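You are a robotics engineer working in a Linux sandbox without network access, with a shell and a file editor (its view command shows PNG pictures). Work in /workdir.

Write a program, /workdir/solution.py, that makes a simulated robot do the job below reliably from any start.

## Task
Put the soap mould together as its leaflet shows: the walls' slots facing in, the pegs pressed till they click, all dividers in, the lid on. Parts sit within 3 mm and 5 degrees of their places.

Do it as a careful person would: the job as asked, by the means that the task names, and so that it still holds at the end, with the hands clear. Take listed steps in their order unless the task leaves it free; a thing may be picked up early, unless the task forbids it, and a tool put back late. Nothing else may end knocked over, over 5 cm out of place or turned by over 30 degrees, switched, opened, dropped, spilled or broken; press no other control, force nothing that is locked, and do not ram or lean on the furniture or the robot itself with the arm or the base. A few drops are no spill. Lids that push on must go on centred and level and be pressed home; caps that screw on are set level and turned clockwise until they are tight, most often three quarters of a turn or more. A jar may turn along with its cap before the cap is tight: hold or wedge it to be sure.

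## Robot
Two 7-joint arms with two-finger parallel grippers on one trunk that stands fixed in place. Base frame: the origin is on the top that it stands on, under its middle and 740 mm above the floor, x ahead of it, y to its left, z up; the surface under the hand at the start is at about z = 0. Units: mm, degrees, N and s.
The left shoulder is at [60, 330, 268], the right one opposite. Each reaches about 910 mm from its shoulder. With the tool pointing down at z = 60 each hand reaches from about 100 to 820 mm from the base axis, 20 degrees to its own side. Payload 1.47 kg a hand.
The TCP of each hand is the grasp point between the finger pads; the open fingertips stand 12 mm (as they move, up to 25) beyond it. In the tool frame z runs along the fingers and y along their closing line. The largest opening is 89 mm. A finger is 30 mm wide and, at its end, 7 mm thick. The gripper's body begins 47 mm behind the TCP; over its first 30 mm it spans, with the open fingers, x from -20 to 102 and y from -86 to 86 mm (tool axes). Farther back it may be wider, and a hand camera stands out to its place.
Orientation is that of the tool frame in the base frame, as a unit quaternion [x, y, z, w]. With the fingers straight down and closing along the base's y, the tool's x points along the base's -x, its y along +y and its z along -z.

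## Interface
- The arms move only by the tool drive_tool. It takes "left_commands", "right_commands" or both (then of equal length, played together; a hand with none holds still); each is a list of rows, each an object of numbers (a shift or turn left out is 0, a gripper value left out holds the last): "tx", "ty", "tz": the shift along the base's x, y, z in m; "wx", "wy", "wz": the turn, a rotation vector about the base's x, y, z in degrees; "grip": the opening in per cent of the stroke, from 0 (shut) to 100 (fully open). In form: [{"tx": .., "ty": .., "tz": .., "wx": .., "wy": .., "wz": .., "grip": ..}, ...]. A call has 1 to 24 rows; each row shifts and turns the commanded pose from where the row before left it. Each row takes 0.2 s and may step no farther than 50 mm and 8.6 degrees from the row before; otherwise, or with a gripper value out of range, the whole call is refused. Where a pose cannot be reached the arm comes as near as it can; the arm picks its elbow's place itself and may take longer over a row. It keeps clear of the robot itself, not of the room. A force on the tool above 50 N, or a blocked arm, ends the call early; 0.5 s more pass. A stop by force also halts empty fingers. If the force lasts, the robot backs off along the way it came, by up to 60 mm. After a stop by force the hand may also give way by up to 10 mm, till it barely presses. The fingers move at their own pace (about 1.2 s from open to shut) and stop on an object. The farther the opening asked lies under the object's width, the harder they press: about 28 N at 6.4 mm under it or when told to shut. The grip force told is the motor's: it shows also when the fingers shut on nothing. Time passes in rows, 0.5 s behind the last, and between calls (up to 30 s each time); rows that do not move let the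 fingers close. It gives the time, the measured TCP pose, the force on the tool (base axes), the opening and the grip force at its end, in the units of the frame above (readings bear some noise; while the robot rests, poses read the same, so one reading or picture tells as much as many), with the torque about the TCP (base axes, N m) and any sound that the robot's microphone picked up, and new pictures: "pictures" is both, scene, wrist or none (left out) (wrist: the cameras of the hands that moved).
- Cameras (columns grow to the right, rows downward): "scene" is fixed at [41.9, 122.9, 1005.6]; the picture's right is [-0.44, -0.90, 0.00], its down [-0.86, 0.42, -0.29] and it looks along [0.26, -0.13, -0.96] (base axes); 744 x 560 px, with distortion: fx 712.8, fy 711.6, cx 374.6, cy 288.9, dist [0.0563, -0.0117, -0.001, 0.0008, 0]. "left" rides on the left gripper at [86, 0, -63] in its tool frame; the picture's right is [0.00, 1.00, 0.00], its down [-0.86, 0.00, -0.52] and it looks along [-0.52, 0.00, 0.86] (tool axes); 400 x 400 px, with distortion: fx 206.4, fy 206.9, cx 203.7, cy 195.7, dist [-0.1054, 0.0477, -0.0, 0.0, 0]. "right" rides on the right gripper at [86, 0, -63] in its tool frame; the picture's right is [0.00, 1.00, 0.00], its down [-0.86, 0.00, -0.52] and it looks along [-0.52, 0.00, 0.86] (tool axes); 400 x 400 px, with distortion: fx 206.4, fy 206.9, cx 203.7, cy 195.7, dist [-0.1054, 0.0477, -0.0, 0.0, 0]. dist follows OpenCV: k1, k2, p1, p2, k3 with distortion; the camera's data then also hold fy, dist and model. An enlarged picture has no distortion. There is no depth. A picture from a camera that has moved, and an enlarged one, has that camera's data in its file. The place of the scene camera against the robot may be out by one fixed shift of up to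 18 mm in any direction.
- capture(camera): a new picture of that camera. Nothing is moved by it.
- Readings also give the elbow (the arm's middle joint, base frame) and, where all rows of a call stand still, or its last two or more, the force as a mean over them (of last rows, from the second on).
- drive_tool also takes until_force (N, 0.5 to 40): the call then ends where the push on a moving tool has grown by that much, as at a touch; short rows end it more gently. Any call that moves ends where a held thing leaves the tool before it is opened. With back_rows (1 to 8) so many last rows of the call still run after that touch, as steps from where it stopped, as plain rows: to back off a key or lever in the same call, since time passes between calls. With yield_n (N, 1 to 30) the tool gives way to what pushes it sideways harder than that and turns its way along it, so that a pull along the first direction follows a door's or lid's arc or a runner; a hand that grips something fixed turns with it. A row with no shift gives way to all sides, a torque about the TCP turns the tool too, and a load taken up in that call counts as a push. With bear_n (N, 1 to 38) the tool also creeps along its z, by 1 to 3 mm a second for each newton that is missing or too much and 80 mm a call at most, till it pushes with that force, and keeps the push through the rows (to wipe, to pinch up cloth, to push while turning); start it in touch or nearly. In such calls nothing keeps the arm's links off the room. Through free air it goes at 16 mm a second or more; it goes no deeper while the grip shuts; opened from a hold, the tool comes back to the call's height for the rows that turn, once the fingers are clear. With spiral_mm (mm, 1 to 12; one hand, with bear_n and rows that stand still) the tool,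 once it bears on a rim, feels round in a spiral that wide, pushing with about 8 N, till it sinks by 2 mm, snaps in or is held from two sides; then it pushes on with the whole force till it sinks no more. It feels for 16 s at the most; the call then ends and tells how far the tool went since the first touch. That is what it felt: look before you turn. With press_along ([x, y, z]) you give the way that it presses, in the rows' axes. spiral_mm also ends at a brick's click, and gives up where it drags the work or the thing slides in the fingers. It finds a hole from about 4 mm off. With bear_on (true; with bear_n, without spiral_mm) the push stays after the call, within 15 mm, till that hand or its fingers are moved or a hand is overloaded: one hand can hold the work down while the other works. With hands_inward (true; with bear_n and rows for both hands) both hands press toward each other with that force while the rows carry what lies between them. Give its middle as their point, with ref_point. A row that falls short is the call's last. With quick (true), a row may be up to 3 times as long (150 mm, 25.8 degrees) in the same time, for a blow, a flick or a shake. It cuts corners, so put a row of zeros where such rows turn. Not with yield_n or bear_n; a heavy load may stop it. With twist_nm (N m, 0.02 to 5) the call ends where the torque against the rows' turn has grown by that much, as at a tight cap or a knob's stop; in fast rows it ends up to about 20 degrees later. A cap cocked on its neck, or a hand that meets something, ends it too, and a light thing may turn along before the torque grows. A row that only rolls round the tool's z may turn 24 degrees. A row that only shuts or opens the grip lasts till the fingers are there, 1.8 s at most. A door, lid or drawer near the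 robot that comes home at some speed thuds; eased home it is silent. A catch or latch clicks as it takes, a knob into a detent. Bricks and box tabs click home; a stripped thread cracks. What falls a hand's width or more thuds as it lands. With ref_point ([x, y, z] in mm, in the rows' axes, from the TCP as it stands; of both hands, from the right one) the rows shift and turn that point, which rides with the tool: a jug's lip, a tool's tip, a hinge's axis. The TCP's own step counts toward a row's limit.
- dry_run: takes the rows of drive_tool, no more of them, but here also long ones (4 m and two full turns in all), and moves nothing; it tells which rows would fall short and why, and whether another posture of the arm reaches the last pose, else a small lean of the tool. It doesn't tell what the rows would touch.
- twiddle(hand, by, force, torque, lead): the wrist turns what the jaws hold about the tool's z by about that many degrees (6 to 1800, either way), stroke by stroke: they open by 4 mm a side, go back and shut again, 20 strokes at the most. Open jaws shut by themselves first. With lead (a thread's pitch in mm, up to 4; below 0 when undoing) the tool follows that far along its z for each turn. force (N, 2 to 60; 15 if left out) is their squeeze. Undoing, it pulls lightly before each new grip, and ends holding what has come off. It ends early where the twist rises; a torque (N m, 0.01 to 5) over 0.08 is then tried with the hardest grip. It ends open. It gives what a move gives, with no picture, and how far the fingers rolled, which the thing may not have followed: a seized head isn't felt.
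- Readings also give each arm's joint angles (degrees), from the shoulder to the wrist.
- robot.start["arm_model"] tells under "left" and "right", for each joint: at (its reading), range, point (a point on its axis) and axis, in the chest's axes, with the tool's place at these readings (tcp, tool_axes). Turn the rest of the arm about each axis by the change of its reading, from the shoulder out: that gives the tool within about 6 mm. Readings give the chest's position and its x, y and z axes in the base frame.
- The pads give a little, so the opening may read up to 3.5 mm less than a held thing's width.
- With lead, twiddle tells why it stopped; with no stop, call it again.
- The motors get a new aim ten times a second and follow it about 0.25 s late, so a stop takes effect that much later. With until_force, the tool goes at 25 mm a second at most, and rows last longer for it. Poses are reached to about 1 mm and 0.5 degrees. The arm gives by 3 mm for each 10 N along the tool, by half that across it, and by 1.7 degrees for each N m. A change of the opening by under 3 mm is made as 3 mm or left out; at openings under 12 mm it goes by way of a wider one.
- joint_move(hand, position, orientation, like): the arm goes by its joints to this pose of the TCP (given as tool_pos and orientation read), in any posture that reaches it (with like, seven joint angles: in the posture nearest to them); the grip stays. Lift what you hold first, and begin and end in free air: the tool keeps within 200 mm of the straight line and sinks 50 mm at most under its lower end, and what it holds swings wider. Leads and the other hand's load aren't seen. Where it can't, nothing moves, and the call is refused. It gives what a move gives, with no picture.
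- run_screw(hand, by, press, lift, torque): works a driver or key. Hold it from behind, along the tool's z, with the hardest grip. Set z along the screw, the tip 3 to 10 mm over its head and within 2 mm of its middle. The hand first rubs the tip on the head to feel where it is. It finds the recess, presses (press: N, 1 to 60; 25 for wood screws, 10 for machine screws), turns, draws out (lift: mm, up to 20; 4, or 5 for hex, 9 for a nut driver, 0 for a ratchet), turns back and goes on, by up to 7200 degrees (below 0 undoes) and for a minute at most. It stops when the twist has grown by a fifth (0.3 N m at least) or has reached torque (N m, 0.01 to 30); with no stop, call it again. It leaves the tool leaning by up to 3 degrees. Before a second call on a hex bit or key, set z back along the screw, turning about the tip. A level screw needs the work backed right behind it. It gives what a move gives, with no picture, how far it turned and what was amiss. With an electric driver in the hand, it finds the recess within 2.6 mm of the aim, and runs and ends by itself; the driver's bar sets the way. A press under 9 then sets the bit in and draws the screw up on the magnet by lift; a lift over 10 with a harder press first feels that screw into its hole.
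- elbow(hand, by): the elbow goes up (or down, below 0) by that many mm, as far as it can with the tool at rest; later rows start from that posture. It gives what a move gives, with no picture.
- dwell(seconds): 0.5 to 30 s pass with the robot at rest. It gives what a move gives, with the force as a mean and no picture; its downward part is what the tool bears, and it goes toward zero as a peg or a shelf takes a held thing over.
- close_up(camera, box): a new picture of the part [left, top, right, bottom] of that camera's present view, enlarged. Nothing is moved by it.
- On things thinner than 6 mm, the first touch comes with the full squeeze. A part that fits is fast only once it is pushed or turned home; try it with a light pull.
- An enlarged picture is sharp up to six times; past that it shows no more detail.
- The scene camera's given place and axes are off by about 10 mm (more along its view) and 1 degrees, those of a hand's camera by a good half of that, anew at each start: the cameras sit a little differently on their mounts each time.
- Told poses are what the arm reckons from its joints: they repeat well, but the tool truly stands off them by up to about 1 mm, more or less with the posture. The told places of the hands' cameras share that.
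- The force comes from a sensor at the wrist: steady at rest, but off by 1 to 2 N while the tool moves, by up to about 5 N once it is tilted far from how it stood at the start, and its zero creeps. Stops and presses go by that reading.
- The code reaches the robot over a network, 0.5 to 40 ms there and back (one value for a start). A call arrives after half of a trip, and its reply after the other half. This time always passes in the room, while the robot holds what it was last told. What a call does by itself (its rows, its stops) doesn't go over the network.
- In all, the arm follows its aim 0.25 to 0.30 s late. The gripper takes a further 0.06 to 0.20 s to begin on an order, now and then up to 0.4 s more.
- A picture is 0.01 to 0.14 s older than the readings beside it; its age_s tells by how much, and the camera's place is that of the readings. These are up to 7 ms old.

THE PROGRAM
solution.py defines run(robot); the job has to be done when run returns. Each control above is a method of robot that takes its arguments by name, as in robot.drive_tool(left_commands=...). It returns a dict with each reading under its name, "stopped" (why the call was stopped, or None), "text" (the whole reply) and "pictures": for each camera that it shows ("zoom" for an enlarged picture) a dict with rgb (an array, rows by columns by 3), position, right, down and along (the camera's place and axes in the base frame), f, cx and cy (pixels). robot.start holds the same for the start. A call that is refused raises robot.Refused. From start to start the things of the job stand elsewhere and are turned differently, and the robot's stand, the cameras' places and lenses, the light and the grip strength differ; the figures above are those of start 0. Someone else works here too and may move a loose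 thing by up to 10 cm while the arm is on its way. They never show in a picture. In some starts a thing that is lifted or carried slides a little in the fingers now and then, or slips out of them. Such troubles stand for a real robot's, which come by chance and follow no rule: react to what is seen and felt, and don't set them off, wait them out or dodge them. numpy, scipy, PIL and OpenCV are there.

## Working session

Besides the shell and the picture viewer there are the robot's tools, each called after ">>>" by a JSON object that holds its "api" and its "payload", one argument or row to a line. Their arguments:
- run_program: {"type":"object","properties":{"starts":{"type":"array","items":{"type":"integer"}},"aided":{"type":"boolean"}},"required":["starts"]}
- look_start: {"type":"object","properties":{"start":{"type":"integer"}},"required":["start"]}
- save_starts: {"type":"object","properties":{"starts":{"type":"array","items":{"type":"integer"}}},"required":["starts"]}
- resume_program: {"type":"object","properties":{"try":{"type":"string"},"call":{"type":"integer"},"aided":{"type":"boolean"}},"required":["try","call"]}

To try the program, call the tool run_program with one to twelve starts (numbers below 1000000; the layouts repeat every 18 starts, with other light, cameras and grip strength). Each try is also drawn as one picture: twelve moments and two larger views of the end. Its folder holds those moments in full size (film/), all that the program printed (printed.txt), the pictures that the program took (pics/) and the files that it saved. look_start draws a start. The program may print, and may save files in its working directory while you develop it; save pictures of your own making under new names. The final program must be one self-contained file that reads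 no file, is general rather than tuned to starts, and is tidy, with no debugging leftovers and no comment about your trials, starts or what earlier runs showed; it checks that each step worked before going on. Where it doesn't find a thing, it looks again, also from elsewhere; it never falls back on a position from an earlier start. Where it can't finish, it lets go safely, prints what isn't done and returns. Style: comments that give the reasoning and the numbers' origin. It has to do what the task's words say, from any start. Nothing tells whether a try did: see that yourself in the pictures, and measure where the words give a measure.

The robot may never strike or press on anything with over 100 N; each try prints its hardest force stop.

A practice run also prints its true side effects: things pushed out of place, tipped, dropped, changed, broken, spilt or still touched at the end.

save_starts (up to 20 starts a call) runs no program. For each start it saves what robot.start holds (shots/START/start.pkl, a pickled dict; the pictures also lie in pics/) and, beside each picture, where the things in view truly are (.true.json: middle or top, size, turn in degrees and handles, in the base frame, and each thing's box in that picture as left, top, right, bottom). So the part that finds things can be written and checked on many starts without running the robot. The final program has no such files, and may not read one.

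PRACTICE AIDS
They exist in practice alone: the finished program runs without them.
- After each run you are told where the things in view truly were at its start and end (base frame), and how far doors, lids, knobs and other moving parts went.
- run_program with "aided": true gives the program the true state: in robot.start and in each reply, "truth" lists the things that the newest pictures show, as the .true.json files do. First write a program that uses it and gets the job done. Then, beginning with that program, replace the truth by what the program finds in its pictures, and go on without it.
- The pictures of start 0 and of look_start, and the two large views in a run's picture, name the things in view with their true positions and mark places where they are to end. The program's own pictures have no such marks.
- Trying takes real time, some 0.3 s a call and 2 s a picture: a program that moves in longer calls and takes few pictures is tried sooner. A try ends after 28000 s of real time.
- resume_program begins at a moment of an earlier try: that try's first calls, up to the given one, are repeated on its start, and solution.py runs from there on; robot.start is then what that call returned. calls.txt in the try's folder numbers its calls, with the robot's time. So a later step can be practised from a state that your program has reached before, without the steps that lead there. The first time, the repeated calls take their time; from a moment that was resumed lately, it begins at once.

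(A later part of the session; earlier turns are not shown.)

```bash
cd /workdir && cat src/f_scene.py src/b_parts.py
```

```text
from c2_search import *
# ---------------------------------------------------------------------------
# What is known to be on the table.
# ---------------------------------------------------------------------------

AREA = ((40, -700), (760, 700))  # the part of the table that the arms reach well
SURE = 0.55                      # support from which a fit is taken for the real thing
ROUGH = (4, 4, 4, 5, 3, 2)       # slack of a guess from the area search
ROUGH_PEG = (4, 4, 4, 0.1, 10, 12)
ROUGH_LEVEL = (4, 4, 1, 0.2, 0.2, 1.5)  # the same for a thing that stands flat on the table


def best_of(fits):
    return max(fits, key=lambda fit: fit.evidence)


def levelled(pose):
    return shift(*pose[:2, 3]) @ turn(EZ, yaw_of(pose))


def fit_part(shape, pose, views, solids):
    """A side wall's outline is the same from both faces, so it is tried with its slots on either."""
    fit = Fit(shape, pose, views, solids, ROUGH_PEG if shape is PEG else ROUGH)
    if shape is not SIDE:
        return fit
    return best_of([fit, Fit(shape, fit.pose @ turn(EZ, 180), views, solids, ROUGH, search=False)])


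def flat_guesses(kind, volume):
    """Poses of a part that rests on the table or on a tray: the best of each attitude in turn."""
    ranked = [sorted((guess for floor in (0, TRAY_TOP) for guess in
                      volume.guesses(kind.shape, resting(kind.shape, attitude, floor), 30)),
                     key=lambda guess: -guess[0]) for attitude in kind.attitudes]
    return [pose for rank in zip(*ranked) for _, pose in rank]


def leaning_guesses(kind, volume):
    """Poses of a part rolled to any angle, with its ends at any heights that the kit offers."""
    shape, found = kind.shape, []
    span = (shape.high - shape.low).max()
    rolled = ([turn(EY, 90)] if shape is PEG
              else [turn(EX, roll) for roll in range(0, 360 if shape is END else 181, 18)])
    for attitude, rise, floor in itertools.product(rolled, range(-60, 61, 12),
                                                   (0, TRAY_TOP, 18, 25, 40, 55, WALL_TOP)):
        if abs(rise) < span and floor + abs(rise) <= WALL_TOP + 10:
            pitched = turn(EY, np.degrees(np.arcsin(rise / span))) @ attitude
            found += volume.guesses(shape, resting(shape, pitched, floor), 2, quick=True)
    return [pose for _, pose in sorted(found, key=lambda guess: -guess[0])]


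def find_leaflet(views):
    """The leaflet faces the robot. Being white, it is bluer just inside its rim than outside."""
    rim = LEAFLET.points[LEAFLET.points[:, 1] == 0][::7]
    inward = -12 * np.trunc((rim - LEAFLET.middle) / (LEAFLET.high - LEAFLET.middle)) * (1, 0, 1)
    places = np.array([(x, y, 0) for x in range(400, 820, 12) for y in range(-450, 460, 12)])
    best = (-np.inf, None)
    for yaw in range(-122, -57, 4):
        rest = turn(EZ, yaw) @ resting(LEAFLET, turn(EX, LEAFLET_LEAN), 0)
        score = np.zeros(len(places))
        for view in views:
            blue, shown = [], True
            for points in (rim + inward, rim - inward):
                points = (places[:, None] + apply(rest, points)).reshape(-1, 3)
                pixels = view.pixels(apply(inv(view.pose), points))
                shown = shown & view.shows(pixels)
                columns, rows = np.clip(pixels, 0, view.size - 1).astype(int).T
                blue.append(view.rgb[rows, columns, 2].astype(int))
            score += (np.clip(blue[0] - blue[1], -40, 40) * shown).reshape(len(places), -1).sum(1)
        if score.max() > best[0]:
            best = (score.max(), moved(rest, places[score.argmax()]))
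    return Fit(LEAFLET, best[1], views, [], (8, 8, 1, 1, 0.2, 3))


class Scene:
    def __init__(self):
        self.mould = None  # the base with all that is built on it
        self.built = []    # (kind, number of its seat)
        self.stands = []   # rack, parts board and leaflet
        self.loose = []

    def things(self, *without):
        known = [TABLE, POSTS, self.mould, *self.stands, *self.loose]
        return [thing for thing in known if thing and thing not in without]

    def solids(self, *without):
        return [thing.solid for thing in self.things(TABLE, *without)]

    def free_seats(self, kind):
        return [k for k in range(len(kind.seats)) if (kind, k) not in self.built]

    def parts(self, kind):
        return [thing for thing in self.loose if thing.shape is kind.shape]

    def missing(self, kind):
        return len(self.free_seats(kind)) - len(self.parts(kind))

    def nearest_seat(self, kind, pose):
        """How far a part is beside and above the nearest free seat, and that seat's number."""
        core, options = kind.shape.core, []
        for number, twin in itertools.product(self.free_seats(kind), kind.twins):
            off = apply(inv(self.mould.pose @ kind.seats[number] @ twin) @ pose, core) - core
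            options.append((np.hypot(*off.T[:2]).max(), abs(off[:, 2].mean()), number))
        return min(options)

    def build(self, kind, number, thing):
        self.loose.remove(thing)
        self.built.append((kind, number))
        self.mould.shape = self.mould.shape.joined(kind.shape, kind.seats[number])

    def sight_mould(self, volume, views):
        """The mould's best fit anywhere in the volume. Its two ends look alike as long as what
        is built on it is symmetric; then they keep their names."""
        shape = self.mould.shape if self.mould else BASE
        fit = best_of(Fit(shape, pose, views, [], (4, 4, 6, 1, 1, 1.5))
                      for _, pose in volume.guesses(shape, np.eye(4), 4))
        if not self.mould or fit.pose[:3, 0] @ self.mould.pose[:3, 0] > 0:
            return fit
        turned = Fit(shape, fit.pose @ turn(EZ, 180), views, [], ROUGH_LEVEL, search=False)
        return turned if turned.support > fit.support - 0.03 else fit

    def recognise(self, views, overviews):
        """Find everything anew, in enlarged and in wide pictures of the whole area."""
        volumes = [EdgeVolume(views, AREA, red) for red in (False, True)]
        mould = self.sight_mould(volumes[0], views)
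        if mould.support > SURE:
            self.mould.pose = levelled(mould.pose)
        former, self.stands, self.loose = self.loose, [find_leaflet(overviews)], []
        for shape in (RACK, BOARD):
            self.stands.append(best_of(
                Fit(shape, pose @ turn(EZ, angle), views, self.solids(), ROUGH_LEVEL)
                for _, pose in volumes[0].guesses(shape, np.eye(4), 1) for angle in (0, 180)))
        former += [Thing(PEG, self.stands[-1].pose @ shift(x, y, HOLDER_TOP - PEG_SHOULDER))
                   for x, y in HOLDER_HOLES]
        for red, volume in enumerate(volumes):
            self.find_parts({kind: [thing.pose for thing in former if thing.shape is kind.shape]
                             + flat_guesses(kind, volume)
                             for kind in KINDS if kind.shape.red == red and self.missing(kind)}, views)

    def hunt(self, kind, place, views):
        """Search around a place for a part that leans or lies on other things. If all of its
        kind seem found, the least sure of them has to hold its own against the new guesses."""
        rivals = sorted(self.parts(kind), key=lambda fit: fit.support)[:not self.missing(kind)]
        self.loose = [thing for thing in self.loose if thing not in rivals]
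        volume = EdgeVolume(views, place[:2] + [[-140], [140]], kind.shape.red, self.things(TABLE, POSTS))
        self.find_parts({kind: [thing.pose for thing in rivals] + leaning_guesses(kind, volume)},
                        views, spare=25)

    def taken(self, shape, pose):
        """Whether a part there would be under the leaflet, whose drawings and stand resemble
        parts, or inside something known; 3 mm allow for a poor height."""
        core, leaflet = apply(pose, shape.core) + 3 * EZ, inv(self.stands[0].pose)
        covered = ray_hits(apply(leaflet, core), apply(leaflet, core[0] + 5000 * EZ), LEAFLET.boxes, 2.0)
        return covered.mean() > 0.6 or any((thing.distance(core) < 0).mean() > 0.15
                                           for thing in self.things())

    def find_parts(self, guesses, views, spare=3):
        """Fit each kind's first guesses, accept the best fit of all, replace the fits that
        overlap it by the next guesses, and so on."""
        fits = {kind: [] for kind in guesses}
        while True:
            for kind, queue in guesses.items():
                shape, count = kind.shape, self.missing(kind)
                fits[kind] = [fit for fit in fits[kind] if count and not self.taken(shape, fit.pose)]
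                while count and queue and len(fits[kind]) < (count + spare) * len(kind.attitudes):
                    pose = queue.pop(0)
                    if not self.taken(shape, pose):
                        fit = fit_part(shape, pose, views, self.solids())
                        fits[kind] += [] if self.taken(shape, fit.pose) else [fit]
            good = [(fit, kind) for kind in fits for fit in fits[kind] if fit.support > SURE]
            if not good:
                return
            fit, kind = max(good, key=lambda pair: pair[0].evidence)
            self.loose.append(fit)
            fits[kind].remove(fit)
from a_geom import *
# ---------------------------------------------------------------------------
# The kit, as measured in close-up pictures. A part's frame has x along its length and z up
# as it sits in the mould, with the origin in its underside. A wall's slots face its +y.
# ---------------------------------------------------------------------------

BOTH = (-1, 1)
CROSSINGS = (-44, 0, 44)  # where the short dividers cross the mould
PEG_HEAD, PEG_SHANK, PEG_SHOULDER, PEG_TOP = 8.0, 4.0, 22.0, 49.0  # two radii, two heights


def teeth(half, cuts, width, y, z):
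    """The boxes that remain of a bar along x when gaps of this width are cut into it."""
    ends = [-half] + [cut + s * width / 2 for cut in cuts for s in BOTH] + [half]
    return [box(x, y, z) for x in zip(ends[::2], ends[1::2])]


class PegShape(Shape):
    """A round peg, tip at the origin. Only its outline against the background is matched."""

    red = True
    heights = (0.0, 3.0, PEG_SHOULDER - 0.01, PEG_SHOULDER, PEG_TOP - 3.0, PEG_TOP)
    radii = (2.6, 3.9, 3.9, 7.85, 7.85, 6.3)

    def __init__(self):
        super().__init__([box(PEG_SHANK, PEG_SHANK, (0, PEG_SHOULDER)),
                          box(PEG_HEAD, PEG_HEAD / 2, (PEG_SHOULDER, PEG_TOP)),
                          box(PEG_HEAD / 2, PEG_HEAD, (PEG_SHOULDER, PEG_TOP))])
        self.core = np.outer(np.linspace(PEG_SHOULDER + 4, PEG_TOP - 4, 5), EZ)

    def radius(self, z):
        return np.interp(z, self.heights, self.radii, left=0, right=0)

    def edges(self, eye):
        toward = unit(eye * [1, 1, 0] + 1e-6 * EX)
        flank = np.cross(EZ, toward)
        z = np.r_[np.arange(4.0, 21.0, 2.0), np.arange(23.5, 47.0, 2.0)][:, None]
        points = [z * EZ + s * self.radius(z) * flank for s in BOTH]
        ways = [np.tile(EZ, (2 * len(z), 1))]
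        for k in (0, 3, 4, 5):
            angle = np.linspace(0, 2 * np.pi, 8 if k == 0 else 28, endpoint=False)[:, None]
            ring = np.cos(angle) * toward + np.sin(angle) * flank
            points.append(self.heights[k] * EZ + self.radii[k] * ring)
            ways.append(np.cross(EZ, ring))
        points, ways = np.vstack(points), np.vstack(ways)
        # A point is on the outline if its line of sight nowhere runs through the peg.
        sight = points[:, None] + unit(eye - points)[:, None] * np.arange(-36.0, 36.0)[:, None]
        inside = np.hypot(sight[..., 0], sight[..., 1]) < self.radius(sight[..., 2]) - 0.3
        return points[~inside.any(1)], ways[~inside.any(1)]


PLATE_TOP, LINER_TOP, WALL_TOP = 16.0, 24.0, 62.0
PEG_HOLES = [(a * 115, s * 26) for a in BOTH for s in BOTH]
BASE = Shape([box(132, 80, (0, PLATE_TOP)), box(85.5, 51.5, (0, LINER_TOP))]
             + [box(70, (s * 64.5, s * 76), (0, LINER_TOP)) for s in BOTH]
             + [box((a * 112.5, a * 122), (s * 49, s * 67), (0, LINER_TOP))
                for a in BOTH for s in BOTH],
             holes=[(x, y, PLATE_TOP, 4.4) for x, y in PEG_HOLES])
SIDE = Shape([box(112, 6, (0, 8)), box(112, (-6, 3), (0, 23)), box(85.5, (-6, 3), (0, 46))]
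             + teeth(112, CROSSINGS, 5, 6, (0, 23)) + teeth(85.5, CROSSINGS, 5, 6, (0, 46))
             + [box((s * 98.5, s * 112), 6, (0, 46)) for s in BOTH])
END = Shape([box(78, (-6, 3), (23, 46)), box(51.5, (-6, 3), (0, 46)), box(51.5, 6, (0, 8)),
             box(44, (-37, 0), (0, 10))]
            + teeth(78, [0], 5, 6, (23, 46)) + teeth(51.5, [0], 5, 6, (0, 46))
            + [box((s * 64.5, s * 78), 6, (0, 46)) for s in BOTH],
            holes=[(s * 26, -23, 10, 4.8) for s in BOTH])
LONG = Shape([box(88.5, 2, (0, 15))] + teeth(88.5, CROSSINGS, 5, 2, (0, 31)))
SHORT = Shape([box(54.5, 2, (16, 31))] + teeth(54.5, [0], 5, 2, (0, 31)))
LID = Shape([box(85, 51, (0, 6)), box(98, 60, (6, 14)), box(35, 8, (6, 34))])
PEG = PegShape()

TRAY_TOP, HOLDER_TOP = 9.0, 35.0  # the rack and the parts board are equally thick
HOLDER_HOLES = [(88, -125 + 41 * k) for k in range(4)]
BOARD = Shape([box(113, 145, (0, TRAY_TOP)), box((72, 104), (-143, 16), (0, HOLDER_TOP))],
              holes=[(x, y, HOLDER_TOP, 4.4) for x, y in HOLDER_HOLES])
RACK_ROWS = ((-110, 6), (-60, 6), (-12, 2), (30, 2), (72, 2), (114, 2))  # y, half a part's width
RACK = Shape([box(118, 131, (0, TRAY_TOP))]
             + [box((a * 19, a * 31), (y + s * (half + 0.5), y + s * (half + 4.5)), (0, 20))
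                for y, half in RACK_ROWS for a in BOTH for s in BOTH])
LEAFLET = Shape([box(210, (0, 2), (0, 320))], step=6.0)
LEAFLET_LEAN = -35

# What is always there: the table, the two arms' columns and the camera post between them.
TABLE = Thing(Shape([box(2000, 2000, (-100, 0))], step=1000.0), np.eye(4))
POSTS = Thing(Shape([box((-60, 75), 50, (0, 130)), box(30, 30, (0, 900))]
                    + [box((60 - a, 60 + a), (y - b, y + b), (0, top))
                       for y in (-330, 330)
                       for a, b, top in ((48, 25, 330), (25, 48, 330), (38, 38, 330),
                                         (64, 30, 14), (30, 64, 14), (52, 52, 14))], step=10.0),
              np.eye(4))

# ---------------------------------------------------------------------------
# The gripper, in the tool frame.
# ---------------------------------------------------------------------------

STROKE = 89.0
DOWN = turn(EX, 180)  # fingers down, camera toward +x
CAMERA = shift(86.2, 0, -63.3) @ turn(EY, -31.05) @ turn(EZ, 90)
# The body, the camera on its bracket, the box on the back and the wrist.
HAND_BODY = np.array([box(35, 53, (-160, -47)), box((35, 102), 15, (-120, -47)),
                      box((-58, -35), 20, (-120, -80)), box(50, 50, (-320, -160))])


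def fingertip(opening):
    """How far the tips stand beyond the TCP: they swing on 55 mm links, from 12 to 25 mm."""
    return float(np.sqrt(55.0 ** 2 - (opening / 2 - 9.0) ** 2) - 30.0)


def finger_boxes(opening):
    half, tip = opening / 2, fingertip(opening)
    return np.array([box(15, (s * half, s * min(half + thick, 86)), z) for s in BOTH
                     for thick, z in ((7, (tip - 10, tip)), (14, (tip - 40, tip - 10)),
                                      (28, (tip - 56, tip - 40)), (52, (-90, tip - 56)))])


def gripper_boxes(opening):
    return np.vstack([finger_boxes(opening), HAND_BODY])


# ---------------------------------------------------------------------------
# The leaflet's steps: where each part goes, how it may lie about and how it can be gripped.
# ---------------------------------------------------------------------------


LEANS = (0, -15, 15, -30, 30)  # near its own column an arm gets there only with a leaning hand


class Grip:
    """The tool's pose in a part's frame. The fingertips pass through `tips` with their middle
    `aside` of it, and lean about that point. Only a grip from the top can seat the part."""

    def __init__(self, tips, approach, closing, width, cost, lean=0, aside=(0, 0, 0)):
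        upright = frame(np.cross(closing, approach), closing, approach,
                        aside - fingertip(width) * approach)
        self.pose = shift(*tips) @ turn(closing, lean) @ upright
        self.width, self.cost, self.from_top = width, cost + abs(lean) / 15, approach[2] < 0


def top_grips(xs, heights, width):
    """Grips across a part at these places and fingertip heights, each listed best first."""
    return [Grip((x, 0, z), -EZ, s * EY, width, (abs(x) - xs[0]) / 20 + (z - heights[0]) / 6, lean)
            for x in xs for z in heights for s in BOTH for lean in LEANS]


def flat_grips(xs, depths, height):
    """Grips by the upper and lower edge of a part that lies on one of its faces."""
    return [Grip((x, face * depth, height / 2), face * EY, s * EZ, height,
                 abs(x) / 40 + (depths[0] - depth) / 2, lean, face * s * np.sign(lean) * 11 * EX)
            for x in xs for depth in depths for face in BOTH for s in BOTH for lean in LEANS]


# A lying peg is taken by the lower 11 mm of its head, which leaves the rest to the other hand.
# Where the fingers have no room for that, it is taken elsewhere on the head or by its two
# ends, and laid down in the open first.
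LYING_PEG_GRIPS = (
    [Grip((0, depth, z), EY, s * EX, 2 * PEG_HEAD, (6 - depth) / 3, lean, aside * EZ)
     for z, aside in ((27, -9), (34, 0), (42, 9)) for depth in (6, 3) for s in BOTH
     for lean in LEANS]
    + [Grip((0, 5, PEG_TOP / 2), EY, s * EZ, PEG_TOP, 0.5 + abs(aside) / 15, lean, aside * EX)
       for aside in (0, -6, 6, -11, 11) for s in BOTH for lean in LEANS])


class Kind:
    """A kind of part.

    seats: its places in the base's frame. entry: the height above the seat at which it meets
    its guides. turns: how many turns about its z leave it the same. lies: the angles about its
    x at which it can rest."""

    def __init__(self, name, shape, seats, entry, turns, lies, grips):
        self.name, self.shape, self.seats, self.entry = name, shape, seats, entry
        self.grips = [grip for grip in grips
                      if clearance(HAND_BODY, grip.pose, [Thing(shape, np.eye(4))]) > 8]
        self.twins = [turn(EZ, 360 * k / turns) for k in range(turns)]
        self.attitudes = [turn(EX, angle) for angle in lies]


KINDS = [
    Kind("side wall", SIDE, [turn(EZ, a) @ shift(0, -58, PLATE_TOP) for a in (0, 180)],
         entry=8, turns=1, lies=(0, 90),
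         grips=top_grips((0, -22, 22, -44, 44, -66, 66), (20, 32), 12)
         + flat_grips((0, -22, 22, -44, 44, -66, 66), (4, -3), 46)),
    Kind("end wall", END, [turn(EZ, a) @ shift(0, -92, PLATE_TOP) for a in (90, -90)],
         entry=46, turns=1, lies=(0, -90, 131),
         grips=top_grips((0, -16, 16, -32, 32), (20, 30), 12) + flat_grips((0, -34, 34), (-1,), 46)
         + [Grip((x, -20, 5), EY, s * EZ, 10, 0, False) for x in (-34, 34) for s in BOTH]),
    Kind("peg", PEG, [shift(x, y, 4) for x, y in PEG_HOLES],
         entry=22, turns=24, lies=(90, 180),
         grips=top_grips((0,), (31, 36.5), 2 * PEG_HEAD) + LYING_PEG_GRIPS),
    Kind("long divider", LONG, [shift(z=LINER_TOP)],
         entry=38, turns=2, lies=(0, 90),
         grips=top_grips((0, 22, 44), (14,), 4) + flat_grips((22, 66), (1.5,), 31)),
    # The short dividers are held beside their middle, where the long one crosses.
    Kind("short divider", SHORT, [shift(x, 0, LINER_TOP) @ turn(EZ, 90) for x in CROSSINGS],
         entry=38, turns=2, lies=(0, 90),
         grips=top_grips((21,), (14,), 4) + flat_grips((0, 18, 36), (1.5,), 31)),
    Kind("lid", LID, [shift(z=WALL_TOP - 6)],
         entry=6, turns=2, lies=(0,), grips=top_grips((0,), (18, 22), 16)),
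]
```

```bash
cd /workdir && cat src/a_geom.py src/d_kin.py
```

```text
import contextlib
import copy
import functools
import itertools

import cv2
import numpy as np
from scipy.optimize import least_squares
from scipy.spatial.transform import Rotation

# ---------------------------------------------------------------------------
# Rigid geometry. A pose is a 4 x 4 matrix; lengths are in mm, angles in degrees.
# ---------------------------------------------------------------------------

EX, EY, EZ = np.eye(3)


def shift(x=0.0, y=0.0, z=0.0):
    pose = np.eye(4)
    pose[:3, 3] = x, y, z
    return pose


def turn(axis, degrees):
    pose = np.eye(4)
    pose[:3, :3] = cv2.Rodrigues(np.radians(degrees) * np.asarray(axis, float))[0]
    return pose


def frame(x, y, z, origin):
    pose = np.eye(4)
    pose[:3] = np.column_stack([x, y, z, origin])
    return pose


def inv(pose):
    back = np.eye(4)
    back[:3, :3] = pose[:3, :3].T
    back[:3, 3] = -pose[:3, :3].T @ pose[:3, 3]
    return back


def apply(pose, points):
    return np.asarray(points, float) @ pose[:3, :3].T + pose[:3, 3]


def unit(vectors):
    return vectors / np.maximum(np.linalg.norm(vectors, axis=-1, keepdims=True), 1e-9)


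def length(vector):
    return float(np.linalg.norm(vector))


def rotvec(matrix):
    return Rotation.from_matrix(matrix[:3, :3]).as_rotvec(degrees=True)


def yaw_of(pose):
    return float(np.degrees(np.arctan2(pose[1, 0], pose[0, 0])))


def tilt_of(pose):
    return float(np.degrees(np.arccos(np.clip(pose[2, 2], -1, 1))))


def between(start, end):
    """Shift and rotation vector, both in base axes, that lead from one pose to another."""
    return end[:3, 3] - start[:3, 3], rotvec(end[:3, :3] @ start[:3, :3].T)


def moved(pose, by=(0, 0, 0), spin=(0, 0, 0)):
    """The pose shifted along, and turned in place about, the base's axes."""
    result = turn(spin, 1.0) @ pose
    result[:3, 3] = pose[:3, 3] + by
    return result


def apart(one, other):
    """Distance and angle between two poses."""
    by, spin = between(one, other)
    return length(by), length(spin)


def box(x, y, z):
    """Lower and upper corner; a single number stands for a span of that much to either side."""
    return np.array([sorted(s) if np.ndim(s) else (-s, s) for s in (x, y, z)], float).T


def box_corners(boxes):
    return boxes[:, list(itertools.product((0, 1), repeat=3)), [0, 1, 2]].reshape(-1, 3)


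def box_distance(points, boxes):
    """Distance of each point from the nearest box; below 0 inside one."""
    points = points[:, None, :]
    out = np.maximum(boxes[:, 0] - points, points - boxes[:, 1])
    outside = np.sqrt((np.maximum(out, 0) ** 2).sum(2))
    return (outside + np.minimum(out.max(2), 0)).min(1)


def ray_hits(points, eye, boxes, margin):
    """Which points have one of the boxes (grown by margin) between them and the eye."""
    way = eye - points
    way = 1.0 / np.where(np.abs(way) < 1e-9, 1e-9, way)
    near, far = np.zeros((len(points), len(boxes))), np.ones((len(points), len(boxes)))
    for axis in range(3):
        a = (boxes[:, 0, axis] - margin - points[:, axis, None]) * way[:, axis, None]
        b = (boxes[:, 1, axis] + margin - points[:, axis, None]) * way[:, axis, None]
        near = np.maximum(near, np.minimum(a, b))
        far = np.minimum(far, np.maximum(a, b))
    return (near < far).any(1)


class Shape:
    """A union of boxes with round holes (x, y, z of the mouth, radius), sampled along its edges."""

    red = False

    def __init__(self, boxes, holes=(), step=3.0):
        self.boxes = np.array(boxes)
        self.low, self.high = self.boxes[:, 0].min(0), self.boxes[:, 1].max(0)
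        self.middle = (self.low + self.high) / 2
        self.corners = box_corners(np.array([[self.low, self.high]]))
        self.core = np.array([low + (high - low) * (share, 0.5, 0.5) for low, high in self.boxes
                              for share in (0.1, 0.3, 0.5, 0.7, 0.9)])
        points, ways = self._box_edges(step)
        angle = np.linspace(0, 2 * np.pi, 16, endpoint=False)
        ring = np.column_stack([np.cos(angle), np.sin(angle), 0 * angle])
        for *mouth, radius in holes:
            points.append(mouth + radius * ring)
            ways.append(np.cross(EZ, ring))
        self.points, self.ways = np.vstack(points), np.vstack(ways)

    def _box_edges(self, step):
        """A line where two face planes meet is an edge if 1 or 3 of its quadrants are solid."""
        planes = [np.unique(self.boxes[:, :, axis]) for axis in range(3)]
        points, ways = [], []
        for axis in range(3):
            stations = []
            for a, b in zip(planes[axis], planes[axis][1:]):
                count = int(round((b - a) / step))
                stations.extend(a + (b - a) * (np.arange(count) + 0.5) / max(count, 1))
            grid = [stations if k == axis else planes[k] for k in range(3)]
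            trial = np.stack(np.meshgrid(*grid), -1).reshape(-1, 3)
            u, v = np.delete(np.eye(3), axis, 0) * 0.02
            solid = sum(box_distance(trial + i * u + j * v, self.boxes) < 0
                        for i in (-1, 1) for j in (-1, 1))
            points.append(trial[solid % 2 == 1])
            ways.append(np.tile(np.eye(3)[axis], (len(points[-1]), 1)))
        return points, ways

    def edges(self, eye):
        """Points and directions of the edges that an eye (in the shape's frame) sees."""
        seen = ~ray_hits(self.points, eye, self.boxes, -0.02)
        return self.points[seen], self.ways[seen]

    def joined(self, other, pose):
        """This shape with another one fixed to it, square to its axes."""
        whole = copy.copy(self)
        whole.boxes = np.vstack([self.boxes, np.sort(apply(pose, other.boxes), axis=1)])
        whole.corners = box_corners(np.array([[self.low, whole.boxes[:, 1].max(0)]]))
        if not other.red:
            whole.points = np.vstack([self.points, apply(pose, other.points)])
            whole.ways = np.vstack([self.ways, other.ways @ pose[:3, :3].T])
        return whole


class Thing:
    """A shape at a pose."""

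    def __init__(self, shape, pose):
        self.shape, self.pose = shape, pose

    @property
    def solid(self):
        return self.shape.boxes, self.pose

    @property
    def points(self):
        return apply(self.pose, self.shape.points)

    @property
    def middle(self):
        return apply(self.pose, self.shape.middle)

    def distance(self, points):
        return box_distance(apply(inv(self.pose), points), self.shape.boxes)


def clearance(boxes, pose, things, far=30.0):
    """The least distance between the boxes and the things, counted up to `far`. Two solids are
    nearest at an edge of one of them, so the things' edges and the boxes' corners suffice."""
    corners, back = apply(pose, box_corners(boxes)), inv(pose)
    low, high, nearest = corners.min(0) - far, corners.max(0) + far, far
    for thing in things:
        hull = apply(thing.pose, thing.shape.corners)
        if (hull.min(0) < high).all() and (hull.max(0) > low).all():
            points = thing.points
            points = apply(back, points[((points > low) & (points < high)).all(1)])
            nearest = min(thing.distance(corners).min(),
                          box_distance(points, boxes).min(initial=nearest))
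    return float(nearest)
from a_geom import *
# ---------------------------------------------------------------------------
# Arm kinematics, used to choose among grips and postures before anything moves.
# ---------------------------------------------------------------------------

SWEEP_STEPS = np.array([3, 3, 4, 3, 6, 5, 10])  # turn of each joint that moves the hand some 25 mm


class Kinematics:
    def __init__(self, model, chest):
        self.zero = np.array(model["at"])
        spare = np.array([5, 3, 5, 0.5, 5, 3, 6])  # degrees kept free for the small moves
        self.low, self.high = np.array(model["range"]).T + [spare, -spare]
        self.pivots = apply(chest, model["point"])
        self.axes = unit(np.array(model["axis"]) @ chest[:3, :3].T)
        self.tool = chest @ frame(*model["tool_axes"], model["tcp"])
        self.shoulder = self.pivots[0]

    def forward(self, joints):
        """The tool's pose, and each joint's pivot and axis."""
        chain, pivots, axes = np.eye(4), [], []
        for pivot, axis, angle in zip(self.pivots, self.axes, joints - self.zero):
            pivots.append(apply(chain, pivot))
            axes.append(chain[:3, :3] @ axis)
            link = turn(axis, angle)
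            link[:3, 3] = pivot - link[:3, :3] @ pivot
            chain = chain @ link
        return chain @ self.tool, np.array(pivots), np.array(axes)

    def skeleton(self, joints):
        """Points along the arm, from the shoulder to the wrist."""
        pivots = self.forward(joints)[1][[0, 3, 4, 6]]
        return np.linspace(pivots[:-1], pivots[1:], 6).reshape(-1, 3)

    def posture(self, goal):
        """Joint angles that reach the goal, or None. The elbow points up; only close to the
        arm's column, where it cannot bend far enough, it swings out to one side."""
        wrist = goal[:3, 3] - 250 * goal[:3, 2] - self.shoulder
        heading = np.degrees(np.arctan2(wrist[1], wrist[0])) * np.sign(self.axes[0, 2])
        for roll in (0.0, 60.0, -60.0):
            joints = np.array([heading, -30.0, roll, 130.0, 0.0, 80.0, 0.0])
            tool, _, axes = self.forward(joints)
            joints[6] = between(tool, goal)[1] @ axes[6]
            joints = self.follow(joints, goal)
            if joints is None or ((joints > self.low) & (joints < self.high)).all():
                return joints
        return None

    def follow(self, joints, goal):
        """From these angles to the goal by damped least squares; the upper arm's roll stays."""
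        for _ in range(30):
            tool, pivots, axes = self.forward(joints)
            by, spin = between(tool, goal)
            if length(by) < 0.5 and length(spin) < 0.2:
                middle = (self.low + self.high) / 2
                return (joints - middle + 180) % 360 - 180 + middle
            # One degree counts as 4 mm.
            jacobian = np.vstack([np.radians(np.cross(axes, tool[:3, 3] - pivots)).T, 4 * axes.T])
            jacobian[:, 2] = 0
            step = jacobian.T @ np.linalg.solve(jacobian @ jacobian.T + 0.05 * np.eye(6),
                                                np.r_[by, 4 * spin])
            joints = joints + step * min(1.0, 20 / np.abs(step).max())
        return None
```

```bash
cd /workdir && cat src/c_vision.py src/c2_search.py; cat dev/dbg.py dev/edit.py dev/rp.py dev/common.py
```

```text
from b_parts import *
# ---------------------------------------------------------------------------
# Vision: the edges of the known shapes are matched to the edges in the pictures.
# ---------------------------------------------------------------------------

FAINT = 1.5    # edge strength (grey levels per pixel) that counts half; grain stays under it
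CHANCE = 0.45  # mean edge response that a shape can collect where it is not


def edge_field(image):
    """Strength and direction of the sharp edges, as strength * (cos, sin) of the double angle.

    The gradient of a blurred copy and the strength that is usual nearby are taken off, which
    removes soft shadows, wood grain and the camera's own grain."""
    def tensor(blur):
        smooth = cv2.GaussianBlur(image, (0, 0), blur)
        gx, gy = (np.atleast_3d(cv2.Sobel(smooth, -1, i, 1 - i, scale=1 / 8)) for i in (1, 0))
        double = np.dstack([(gx * gx - gy * gy).sum(2), 2 * (gx * gy).sum(2)])
        return double, np.sqrt(np.hypot(double[..., 0], double[..., 1]))

    double, fine = tensor(0.9)
    strength = np.maximum(fine - tensor(3.0)[1], 0)
    usual = cv2.medianBlur(np.minimum(strength * 50, 150).astype(np.uint8), 41) / np.float32(50)
    strength = np.maximum(strength - 1.5 * usual - 0.1, 0)
    return double * (strength / (fine ** 2 + 1e-6))[..., None]


def red_edge_field(rgb):
    """The changes of hue around the red pegs; shading and shadows leave the hue as it is.

    R * B / G^2 hardly changes with a warm or cool cast: its logarithm is about 0.9 on a peg,
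    0.3 on the base and below 0 on wood."""
    r, g, b = np.log(rgb.astype(np.float32) + 12).transpose(2, 0, 1)
    red = np.minimum(*(cv2.GaussianBlur(c, (0, 0), 1.5) for c in (r + b - 2 * g - 0.3, r - g - 0.5)))
    near = cv2.dilate(np.clip(red / 0.15, 0, 1), np.ones((11, 11)))
    return edge_field(150 * (r - g)) * near[..., None]


class View:
    """One picture. Its camera is where the robot tells, corrected by the hand's mount error."""

    def __init__(self, picture, mount, blockers=()):
        axes = np.column_stack([picture[k] for k in ("right", "down", "along")])
        self.told = frame(*Rotation.from_matrix(axes).as_matrix().T, picture["position"])
        self.mount = mount
        self.blockers = list(blockers)
        self.rgb = np.asarray(picture["rgb"])
        self.size = np.array(self.rgb.shape[1::-1])
        self.focal = np.array([picture["f"], picture.get("fy", picture["f"])])
        self.centre = np.array([picture["cx"], picture["cy"]]) - 0.5  # told from the corner
        self.bend = picture.get("dist", (0.0, 0.0))
        self.fields = {}

    @property
    def pose(self):
        return self.told @ self.mount

    def field(self, red):
        if red not in self.fields:
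            self.fields[red] = (red_edge_field(self.rgb) if red
                                else edge_field(self.rgb.astype(np.float32)))
        return self.fields[red]

    def pixels(self, local):
        """Pixels of points given in the camera's frame."""
        flat = local[:, :2] / np.maximum(local[:, 2:], 1.0)
        r2 = np.minimum((flat ** 2).sum(1, keepdims=True), 4.0)
        return flat * (1 + self.bend[0] * r2 + self.bend[1] * r2 ** 2) * self.focal + self.centre

    def shows(self, pixels):
        return ((pixels > 2) & (pixels < self.size - 3)).all(1)

    def sees(self, points, solids):
        """Which points are in the picture and behind none of the solids (boxes, pose)."""
        pose = self.pose
        seen = self.shows(self.pixels(apply(inv(pose), points)))
        for boxes, place in self.blockers + solids:
            if not seen.any():
                break
            back = inv(place)
            local, eye = apply(back, points[seen]), apply(back, pose[:3, 3])
            hull = np.array([[boxes[:, 0].min(0), boxes[:, 1].max(0)]])
            hidden = ray_hits(local, eye, hull, 0.0)
            hidden[hidden] = ray_hits(local[hidden], eye, boxes, -0.5)
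            seen[seen] = ~hidden
        return seen


class Match:
    """The edge response across each visible edge point of a shape, `reach` mm to either side,
    and how far each point moves across its edge (in pixels) when the shape moves about `pivot`."""

    def __init__(self, shape, pose, pivot, views, solids, reach):
        found = []
        for view in views:
            camera = view.pose
            to_camera = inv(camera) @ pose
            frame_px = view.pixels(apply(to_camera, shape.corners))
            if (frame_px.max(0) < 0).any() or (frame_px.min(0) > view.size).any():
                continue
            points, ways = shape.edges(inv(to_camera)[:3, 3])
            seen = view.sees(apply(pose, points), solids)
            if not seen.any():
                continue
            local, ways = apply(to_camera, points[seen]), ways[seen] @ to_camera[:3, :3].T
            pixels = view.pixels(local)
            along = view.pixels(local + ways) - pixels
            across = unit(along)[:, ::-1] * [1, -1]
            scale = view.focal[0] / local[:, 2]
            about = inv(camera) @ pivot
            slope = np.column_stack([((view.pixels(local + 0.1 * axis) - pixels) * across).sum(1)
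                                     for axis in about[:3, :3].T]) / 0.1
            lever = np.radians(np.cross(apply(inv(about), local), slope))
            weight = np.minimum(np.linalg.norm(along, axis=1) / scale, 1.0)
            found.append((view, pixels, across, np.hstack([slope, lever]), scale, weight))
        self.amount = sum(item[5].sum() for item in found)
        if not found:
            return
        self.slopes, self.scale, self.weight = (np.concatenate([item[k] for item in found])
                                                for k in (3, 4, 5))
        self.half = int(min(reach * np.percentile(self.scale, 90), 60)) + 3
        self.steps = np.arange(-self.half, self.half + 1.0)
        rows = []
        for view, pixels, across, _, scale, _ in found:
            spots = (pixels[:, None] + self.steps[:, None] * across[:, None]).astype(np.float32)
            # From close by a peg's plain edges count too: in the hand's shadow it shows no hue.
            field = sum(cv2.remap(view.field(red), spots, None, cv2.INTER_LINEAR)
                        for red in {shape.red, shape.red and scale.mean() < 2.2})
            turned = (field @ [1, 1j]) * ((across @ [1, -1j]) ** 2)[:, None]
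            rows.append(np.maximum(turned.real - np.abs(turned.imag), 0))  # none from 22 deg off
        self.strength = np.vstack(rows).astype(np.float32)
        self.response = self.strength / (self.strength + FAINT)

    def support(self):
        """Mean response within half a millimetre (at least one pixel) of the shape's edges."""
        if not self.amount:
            return 0.0
        near = np.abs(self.steps) <= np.maximum(0.5 * self.scale, 1.0)[:, None]
        return float((self.response * near).max(1) @ self.weight / self.amount)

    def search(self, slack):
        """The move within the slack that collects most response (cross-entropy method). It
        finds the right one of several parallel edges, which a local fit cannot."""
        dice = np.random.default_rng(0)
        rows = dice.choice(len(self.weight), 500, p=self.weight / self.weight.sum())
        response, slopes = self.response[rows], self.slopes[rows]
        response[:, [0, -1]] = 0
        best = np.zeros((1, 6))
        for share in (0.6, 0.35, 0.2, 0.1, 0.05):
            blur = share * 0.4 * np.sqrt(np.mean(slopes ** 2 @ slack ** 2)) + 0.7
            spread = response.copy()
            for step in range(1, int(2 * blur) + 1):
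                wide = cv2.dilate(response, np.ones((1, 2 * step + 1)))
                spread = np.maximum(spread, wide * np.exp(-0.5 * (step / blur) ** 2))
            jolts = dice.normal(size=(400, 6)) * (dice.random((400, 6)) < 0.6) * share * slack
            trials = np.vstack([best, best[dice.integers(len(best), size=400)] + jolts])
            spots = np.clip(np.rint(trials @ slopes.T) + self.half, 0, 2 * self.half).astype(int)
            score = spread[np.arange(len(rows)), spots].mean(1)
            best = trials[np.argsort(0.01 * ((trials / slack) ** 2).sum(1) - score)[:12]]
        return best[0]

    def settle(self, slack, gone):
        """The least-squares move onto the nearest edges; `gone` is the move made so far."""
        left, middle, right = self.strength[:, :-2], self.strength[:, 1:-1], self.strength[:, 2:]
        peaks = ((middle >= left) & (middle > right)) * self.response[:, 1:-1] ** 2
        places = self.steps[1:-1] + np.clip(
            0.5 * (left - right) / np.minimum(left - 2 * middle + right, -1e-6), -0.5, 0.5)
        move, rows = np.zeros(6), np.arange(len(peaks))
        for width in (2.0, 1.4, 1.0, 1.0):
            blur = width * np.maximum(0.3 * self.scale, 0.8)[:, None]
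            pull = peaks * np.exp(-0.5 * ((places - (self.slopes @ move)[:, None]) / blur) ** 2)
            chosen = pull.argmax(1)
            weighted = self.slopes.T * (pull[rows, chosen] * self.weight)
            # Neighbouring points err alike, so the prior counts as if they were 2 px off.
            prior = 4.0 / slack ** 2
            move = np.linalg.solve(weighted @ self.slopes + np.diag(prior),
                                   weighted @ places[rows, chosen] - prior * gone)
        return move


def level_axes(shape, pose):
    """A level frame in the shape's middle, with x along its longest side as seen from above."""
    sides = pose[:2, :3] * (shape.high - shape.low)
    x, y = sides[:, np.linalg.norm(sides, axis=0).argmax()]
    return shift(*apply(pose, shape.middle)) @ turn(EZ, np.degrees(np.arctan2(y, x)))


class Fit(Thing):
    """A shape's pose, refined from a guess.

    slack: how far the guess may be off along and about the axes of `axes` (or level_axes).
    support: the mean edge response, 0 to 1. evidence: its sum over what chance would give."""

    def __init__(self, shape, pose, views, solids, slack, axes=None, search=True):
        slack, gone = np.array(slack, float), np.zeros(6)
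        pivot = level_axes(shape, pose) if axes is None else axes
        reach = 2.0 * slack[:3].max()
        super().__init__(shape, pose)
        for stage in range(0 if search else 1, 4):
            match = Match(shape, self.pose, pivot, views, solids, reach if stage == 0 else 1.5)
            if stage == 3 or not match.amount:
                break
            move = match.search(slack) if stage == 0 else match.settle(slack, gone)
            gone += move
            step = pivot @ shift(*move[:3]) @ turn(move[3:], 1.0) @ inv(pivot)
            self.pose, pivot = step @ self.pose, step @ pivot
        self.amount, self.support = match.amount, match.support()
        self.evidence = self.amount * (self.support - CHANCE)
from c_vision import *


def unexplained(view, things):
    """A mask of the picture that is 0 along the things' edges and on the leaflet's drawings."""
    mask = np.ones(view.size[::-1], np.uint8)
    for thing in things:
        to_camera = inv(view.pose) @ thing.pose
        points, ways = thing.shape.edges(inv(to_camera)[:3, 3])
        ahead = apply(to_camera, points)[:, 2] > 40
        strokes = np.stack([view.pixels(apply(to_camera, points + 1.5 * s * ways)[ahead])
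                            for s in BOTH], axis=1).round().astype(np.int32)
        cv2.polylines(mask, list(strokes), False, 0, 3)
        if thing.shape is LEAFLET and ahead.any():
            cv2.fillConvexPoly(mask, cv2.convexHull(strokes.reshape(-1, 2)), 0)
    return mask


class EdgeVolume:
    """For searching a whole area: the pictures' edges, cast back onto level planes.

    A real edge falls on the same cells from every camera place only in the plane of its own
    height, so a cell keeps the sum of the two camera places that speak most for it. Edges that
    the known things account for are left out."""

    CELL, LAYER, BINS, RIM = 2.0, 4.0, 12, 110  # mm, mm, directions, cells around the area

    def __init__(self, views, area, red=False, known=()):
        self.corner = np.array(area[0], float)
        self.cells = np.ceil((np.array(area[1]) - self.corner) / self.CELL).astype(int)
        self.layers, self.stations = {}, {}
        for view in views:
            field = view.field(red) @ [1, 1j]
            rows, columns = np.nonzero(np.abs(field) * unexplained(view, known) > 0.5 * FAINT)
            field = field[rows, columns]
            flat = (np.column_stack([columns, rows]) - view.centre) / view.focal
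            angle = np.angle(field) / 2
            rays = np.column_stack([flat, np.ones(len(flat))])
            normals = np.cross(rays, np.column_stack([-np.sin(angle), np.cos(angle), 0 * angle]))
            rays, normals = rays @ view.pose[:3, :3].T, normals @ view.pose[:3, :3].T
            heading = np.arctan2(normals[:, 0], -normals[:, 1])
            response = (100 * np.abs(field) / (np.abs(field) + FAINT)).astype(np.uint8)
            down = rays[:, 2] < -0.2
            eye = view.pose[:3, 3]
            station = next((k for k in self.stations if length(eye - k) < 30), tuple(eye))
            self.stations.setdefault(station, []).append(
                (eye, rays[down, :2] / rays[down, 2:], self.bin(heading[down], 0), response[down]))

    def bin(self, heading, rounding):
        return np.floor(heading / np.pi * self.BINS + rounding).astype(int) % self.BINS

    def layer(self, number):
        if number not in self.layers:
            size = self.cells + 2 * self.RIM
            first, second = np.zeros((2, self.BINS, *size), np.uint8)
            for edges in self.stations.values():
                grid = np.zeros_like(first)
                for eye, run, bins, response in edges:
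                    spots = eye[:2] + run * (number * self.LAYER - eye[2]) - self.corner
                    spots = np.rint(spots / self.CELL).astype(int) + self.RIM
                    on = ((spots >= 0) & (spots < size)).all(1)
                    np.maximum.at(grid, (bins[on], *spots[on].T), response[on])
                grid = np.maximum(grid, np.roll(grid, 1, 0))
                wide = np.array([cv2.dilate(plane, np.ones((3, 3))) for plane in grid])
                grid = np.maximum(grid, wide - wide // 4)
                first, second = np.maximum(first, grid), np.maximum(second, np.minimum(first, grid))
            self.layers[number] = first + second
        return self.layers[number]

    def guesses(self, shape, rest, count, quick=False):
        """The best places and turns for a shape that lies as `rest` says, as (score, pose)."""
        eyes = [apply(inv(rest), turn(EZ, a)[:3, :3] @ (300, 0, 1000)) for a in (45, 135, 225, 315)]
        points, ways = (np.vstack(part) for part in zip(*map(shape.edges, eyes)))
        points, ways = apply(rest, points), ways @ rest[:3, :3].T
        usable = (np.abs(ways[:, 2]) < 0.5) & (np.hypot(*points.T[:2]) < (self.RIM - 1) * self.CELL)
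        # Long straight lines are everywhere, so the few edges across them get an equal say.
        across = np.abs(ways[:, 0]) < 0.7
        chosen = np.concatenate([np.resize(np.random.default_rng(0).permutation(group), 30 if quick else 70)
                                 for group in map(np.flatnonzero, (usable & across, usable & ~across))
                                 if len(group)])
        points, ways = points[chosen], ways[chosen]
        layers = [self.layer(int(round(z / self.LAYER))) for z in points[:, 2]]
        best, best_yaw = np.zeros(self.cells, np.uint16), np.zeros(self.cells, np.float32)
        step = np.degrees((2.5 if quick else 1.7) * self.CELL / np.hypot(*points.T[:2]).max())
        for yaw in np.arange(0, 360, step):
            spin = turn(EZ, yaw)
            spots = np.rint(apply(spin, points)[:, :2] / self.CELL).astype(int) + self.RIM
            bins = self.bin(np.arctan2(ways[:, 1], ways[:, 0]) + np.radians(yaw), 0.5)
            total = np.zeros(self.cells, np.uint16)
            for layer, k, (i, j) in zip(layers, bins, spots.tolist()):
                total += layer[k, i:i + self.cells[0], j:j + self.cells[1]]
            best_yaw[total > best] = yaw
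            best = np.maximum(best, total)
        found = []
        for _ in range(count):
            i, j = np.unravel_index(best.argmax(), best.shape)
            place = shift(*(self.corner + self.CELL * np.array([i, j])))
            found.append((best[i, j] / (200 * len(points)), place @ turn(EZ, best_yaw[i, j]) @ rest))
            best[max(i - 5, 0):i + 6, max(j - 5, 0):j + 6] = 0
        return found


def resting(shape, attitude, floor):
    """The shape so turned, with its middle over the origin and its lowest point at `floor`."""
    pose = attitude @ shift(*-shape.middle)
    return shift(z=floor - apply(pose, shape.points)[:, 2].min()) @ pose


def calibrate(sightings, base):
    """A hand camera's mount error and the base's pose, from the base's pose as it seemed in
    pictures taken with the wrist turned different ways. Also gives the misfit in pixels."""
    seen = []
    for view, seemed in sightings:
        points = BASE.points[view.sees(apply(seemed, BASE.points), [])][::8]
        seen.append((view, points, view.pixels(apply(inv(view.pose) @ seemed, points))))

    def unpack(v):
        return shift(*v[:3]) @ turn(v[3:6], 1.0), moved(base, (v[6], v[7], 0), (0, 0, v[8]))

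    def misfit(v):
        mount, pose = unpack(v)
        errors = [view.pixels(apply(inv(view.told @ mount) @ pose, points)) - pixels
                  for view, points, pixels in seen]
        return np.r_[np.vstack(errors).ravel(), v[:3] / 5.0, v[3:6] / 0.6]  # the told tolerances

    result = least_squares(misfit, np.zeros(9))
    return (*unpack(result.x), float(np.sqrt(np.mean(result.fun ** 2))))
from common import *
import harness; from harness import *
def rundir(r): return sorted(glob.glob(f'/workdir/runs/{r}*'))[-1]
def views(r,a,b=None):
    out=[]
    for n in sorted(int(os.path.basename(f)[:-4]) for f in glob.glob(rundir(r)+'/views/*.pkl')):
        if a<=n<=(b or a):
            for v in pickle.load(open(f'{rundir(r)}/views/{n}.pkl','rb')): v.rgb=cv2.imdecode(v.rgb,1); v.fields={}; v.n=n; out.append(v)
    return out
class Fake:
    Refused=Exception
    def __init__(s,st): s.start=st
def jobat(r,n):
    import re,ast
    st=pickle.load(open(rundir(r)+'/first.pkl','rb'))
    for l in open(rundir(r)+'/replies.txt'):
        if int(l.split()[0][1:])>n: break
        for k,v in re.findall(r"((?:left|right)_(?:tool_pos|orientation|opening|joint angles)): (\[[^\]]*\]|[-\d.]+)",l): st[k]=ast.literal_eval(v)
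    job=Job(Fake(st)); S=pickle.load(open(rundir(r)+'/states.pkl','rb')); restore(job,S[max(k for k in S if k<=n)]); return job
def show(vs,things,cols=3,sc=1.5,path='/workdir/dev/a.png'):
    sheet([draw(v,[(t.shape,t.pose) for t in things if t],sc,v.n) for v in vs],cols,path)
def sub(path,a,b,n=1):
    path='/workdir/'+path; s=open(path).read(); assert s.count(a)>=1,(path,a); open(path,'w').write(s.replace(a,b) if n==0 else s.replace(a,b,n))
def span(path,a,b,new):
    path='/workdir/'+path; s=open(path).read(); i=s.index(a); j=s.index(b,i+1) if b else len(s); open(path,'w').write(s[:i]+new+s[j:])
import sys,re,glob
r=sorted(glob.glob(f'/workdir/runs/{sys.argv[1]}*'))[-1]; side=sys.argv[2]; a,b=int(sys.argv[3]),int(sys.argv[4])
for l in open(r+'/replies.txt'):
    n=int(l.split()[0][1:])
    if a<=n<=b:
        g=lambda k:(re.search(side+'_'+k+r': (\[[^\]]*\]|[-\d.]+)',l) or [0,''])[1]
        ex=[x for x in l.strip()[:-1].split('\\n')[1:] if not x.startswith(('left_','right_','chest','left joints','right joints'))]
        print(l[:l.index(']')+1].replace('drive_tool','d').replace("('press_along', [0, 0, -1]",''),(re.search(r'time: ([\d.]+)',l) or [0,''])[1],g('tool_pos'),'F',g('ft_force'),'o',g('opening'),g('joint angles') if len(sys.argv)>5 else '',[x[:90] for x in ex])
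import os; os.environ['OPENBLAS_NUM_THREADS']='1'
import sys,pickle,glob,time; sys.path[:0]=['/workdir/src','/workdir/dev']
from f_scene import *
from sheet import *
np.set_printoptions(precision=2,suppress=True,linewidth=170)
SH={'soap mould base':BASE,'pale side wall':SIDE,'dark end wall':END,'long divider':LONG,'short divider':SHORT,'mould lid':LID,'red locking peg':PEG,'mould parts board':BOARD,'divider rack':RACK}
def tpose(t):
    s=SH[t['name']]; return shift(*t['centre'])@turn(EZ,t['yaw'])@turn(EX,90 if t['tilt']>80 else 0)@shift(*-s.middle)
def draw(v,objs,sc=2,txt=''):
    im=cv2.resize(lab(v.rgb,txt),None,fx=sc,fy=sc,interpolation=cv2.INTER_CUBIC)
    for k,(s,T) in enumerate(objs):
        p,w=s.edges(apply(inv(T),v.pose[:3,3])); P=apply(T,p)
        P=P[v.sees(P,[(a.boxes,b) for j,(a,b) in enumerate(objs) if j!=k])]
        for u in v.pixels(apply(inv(v.pose),P)): cv2.circle(im,tuple(int(round(x*16)) for x in (u+.5)*sc-.5),14,(255,0,0),-1,cv2.LINE_AA,4)
    return im
```

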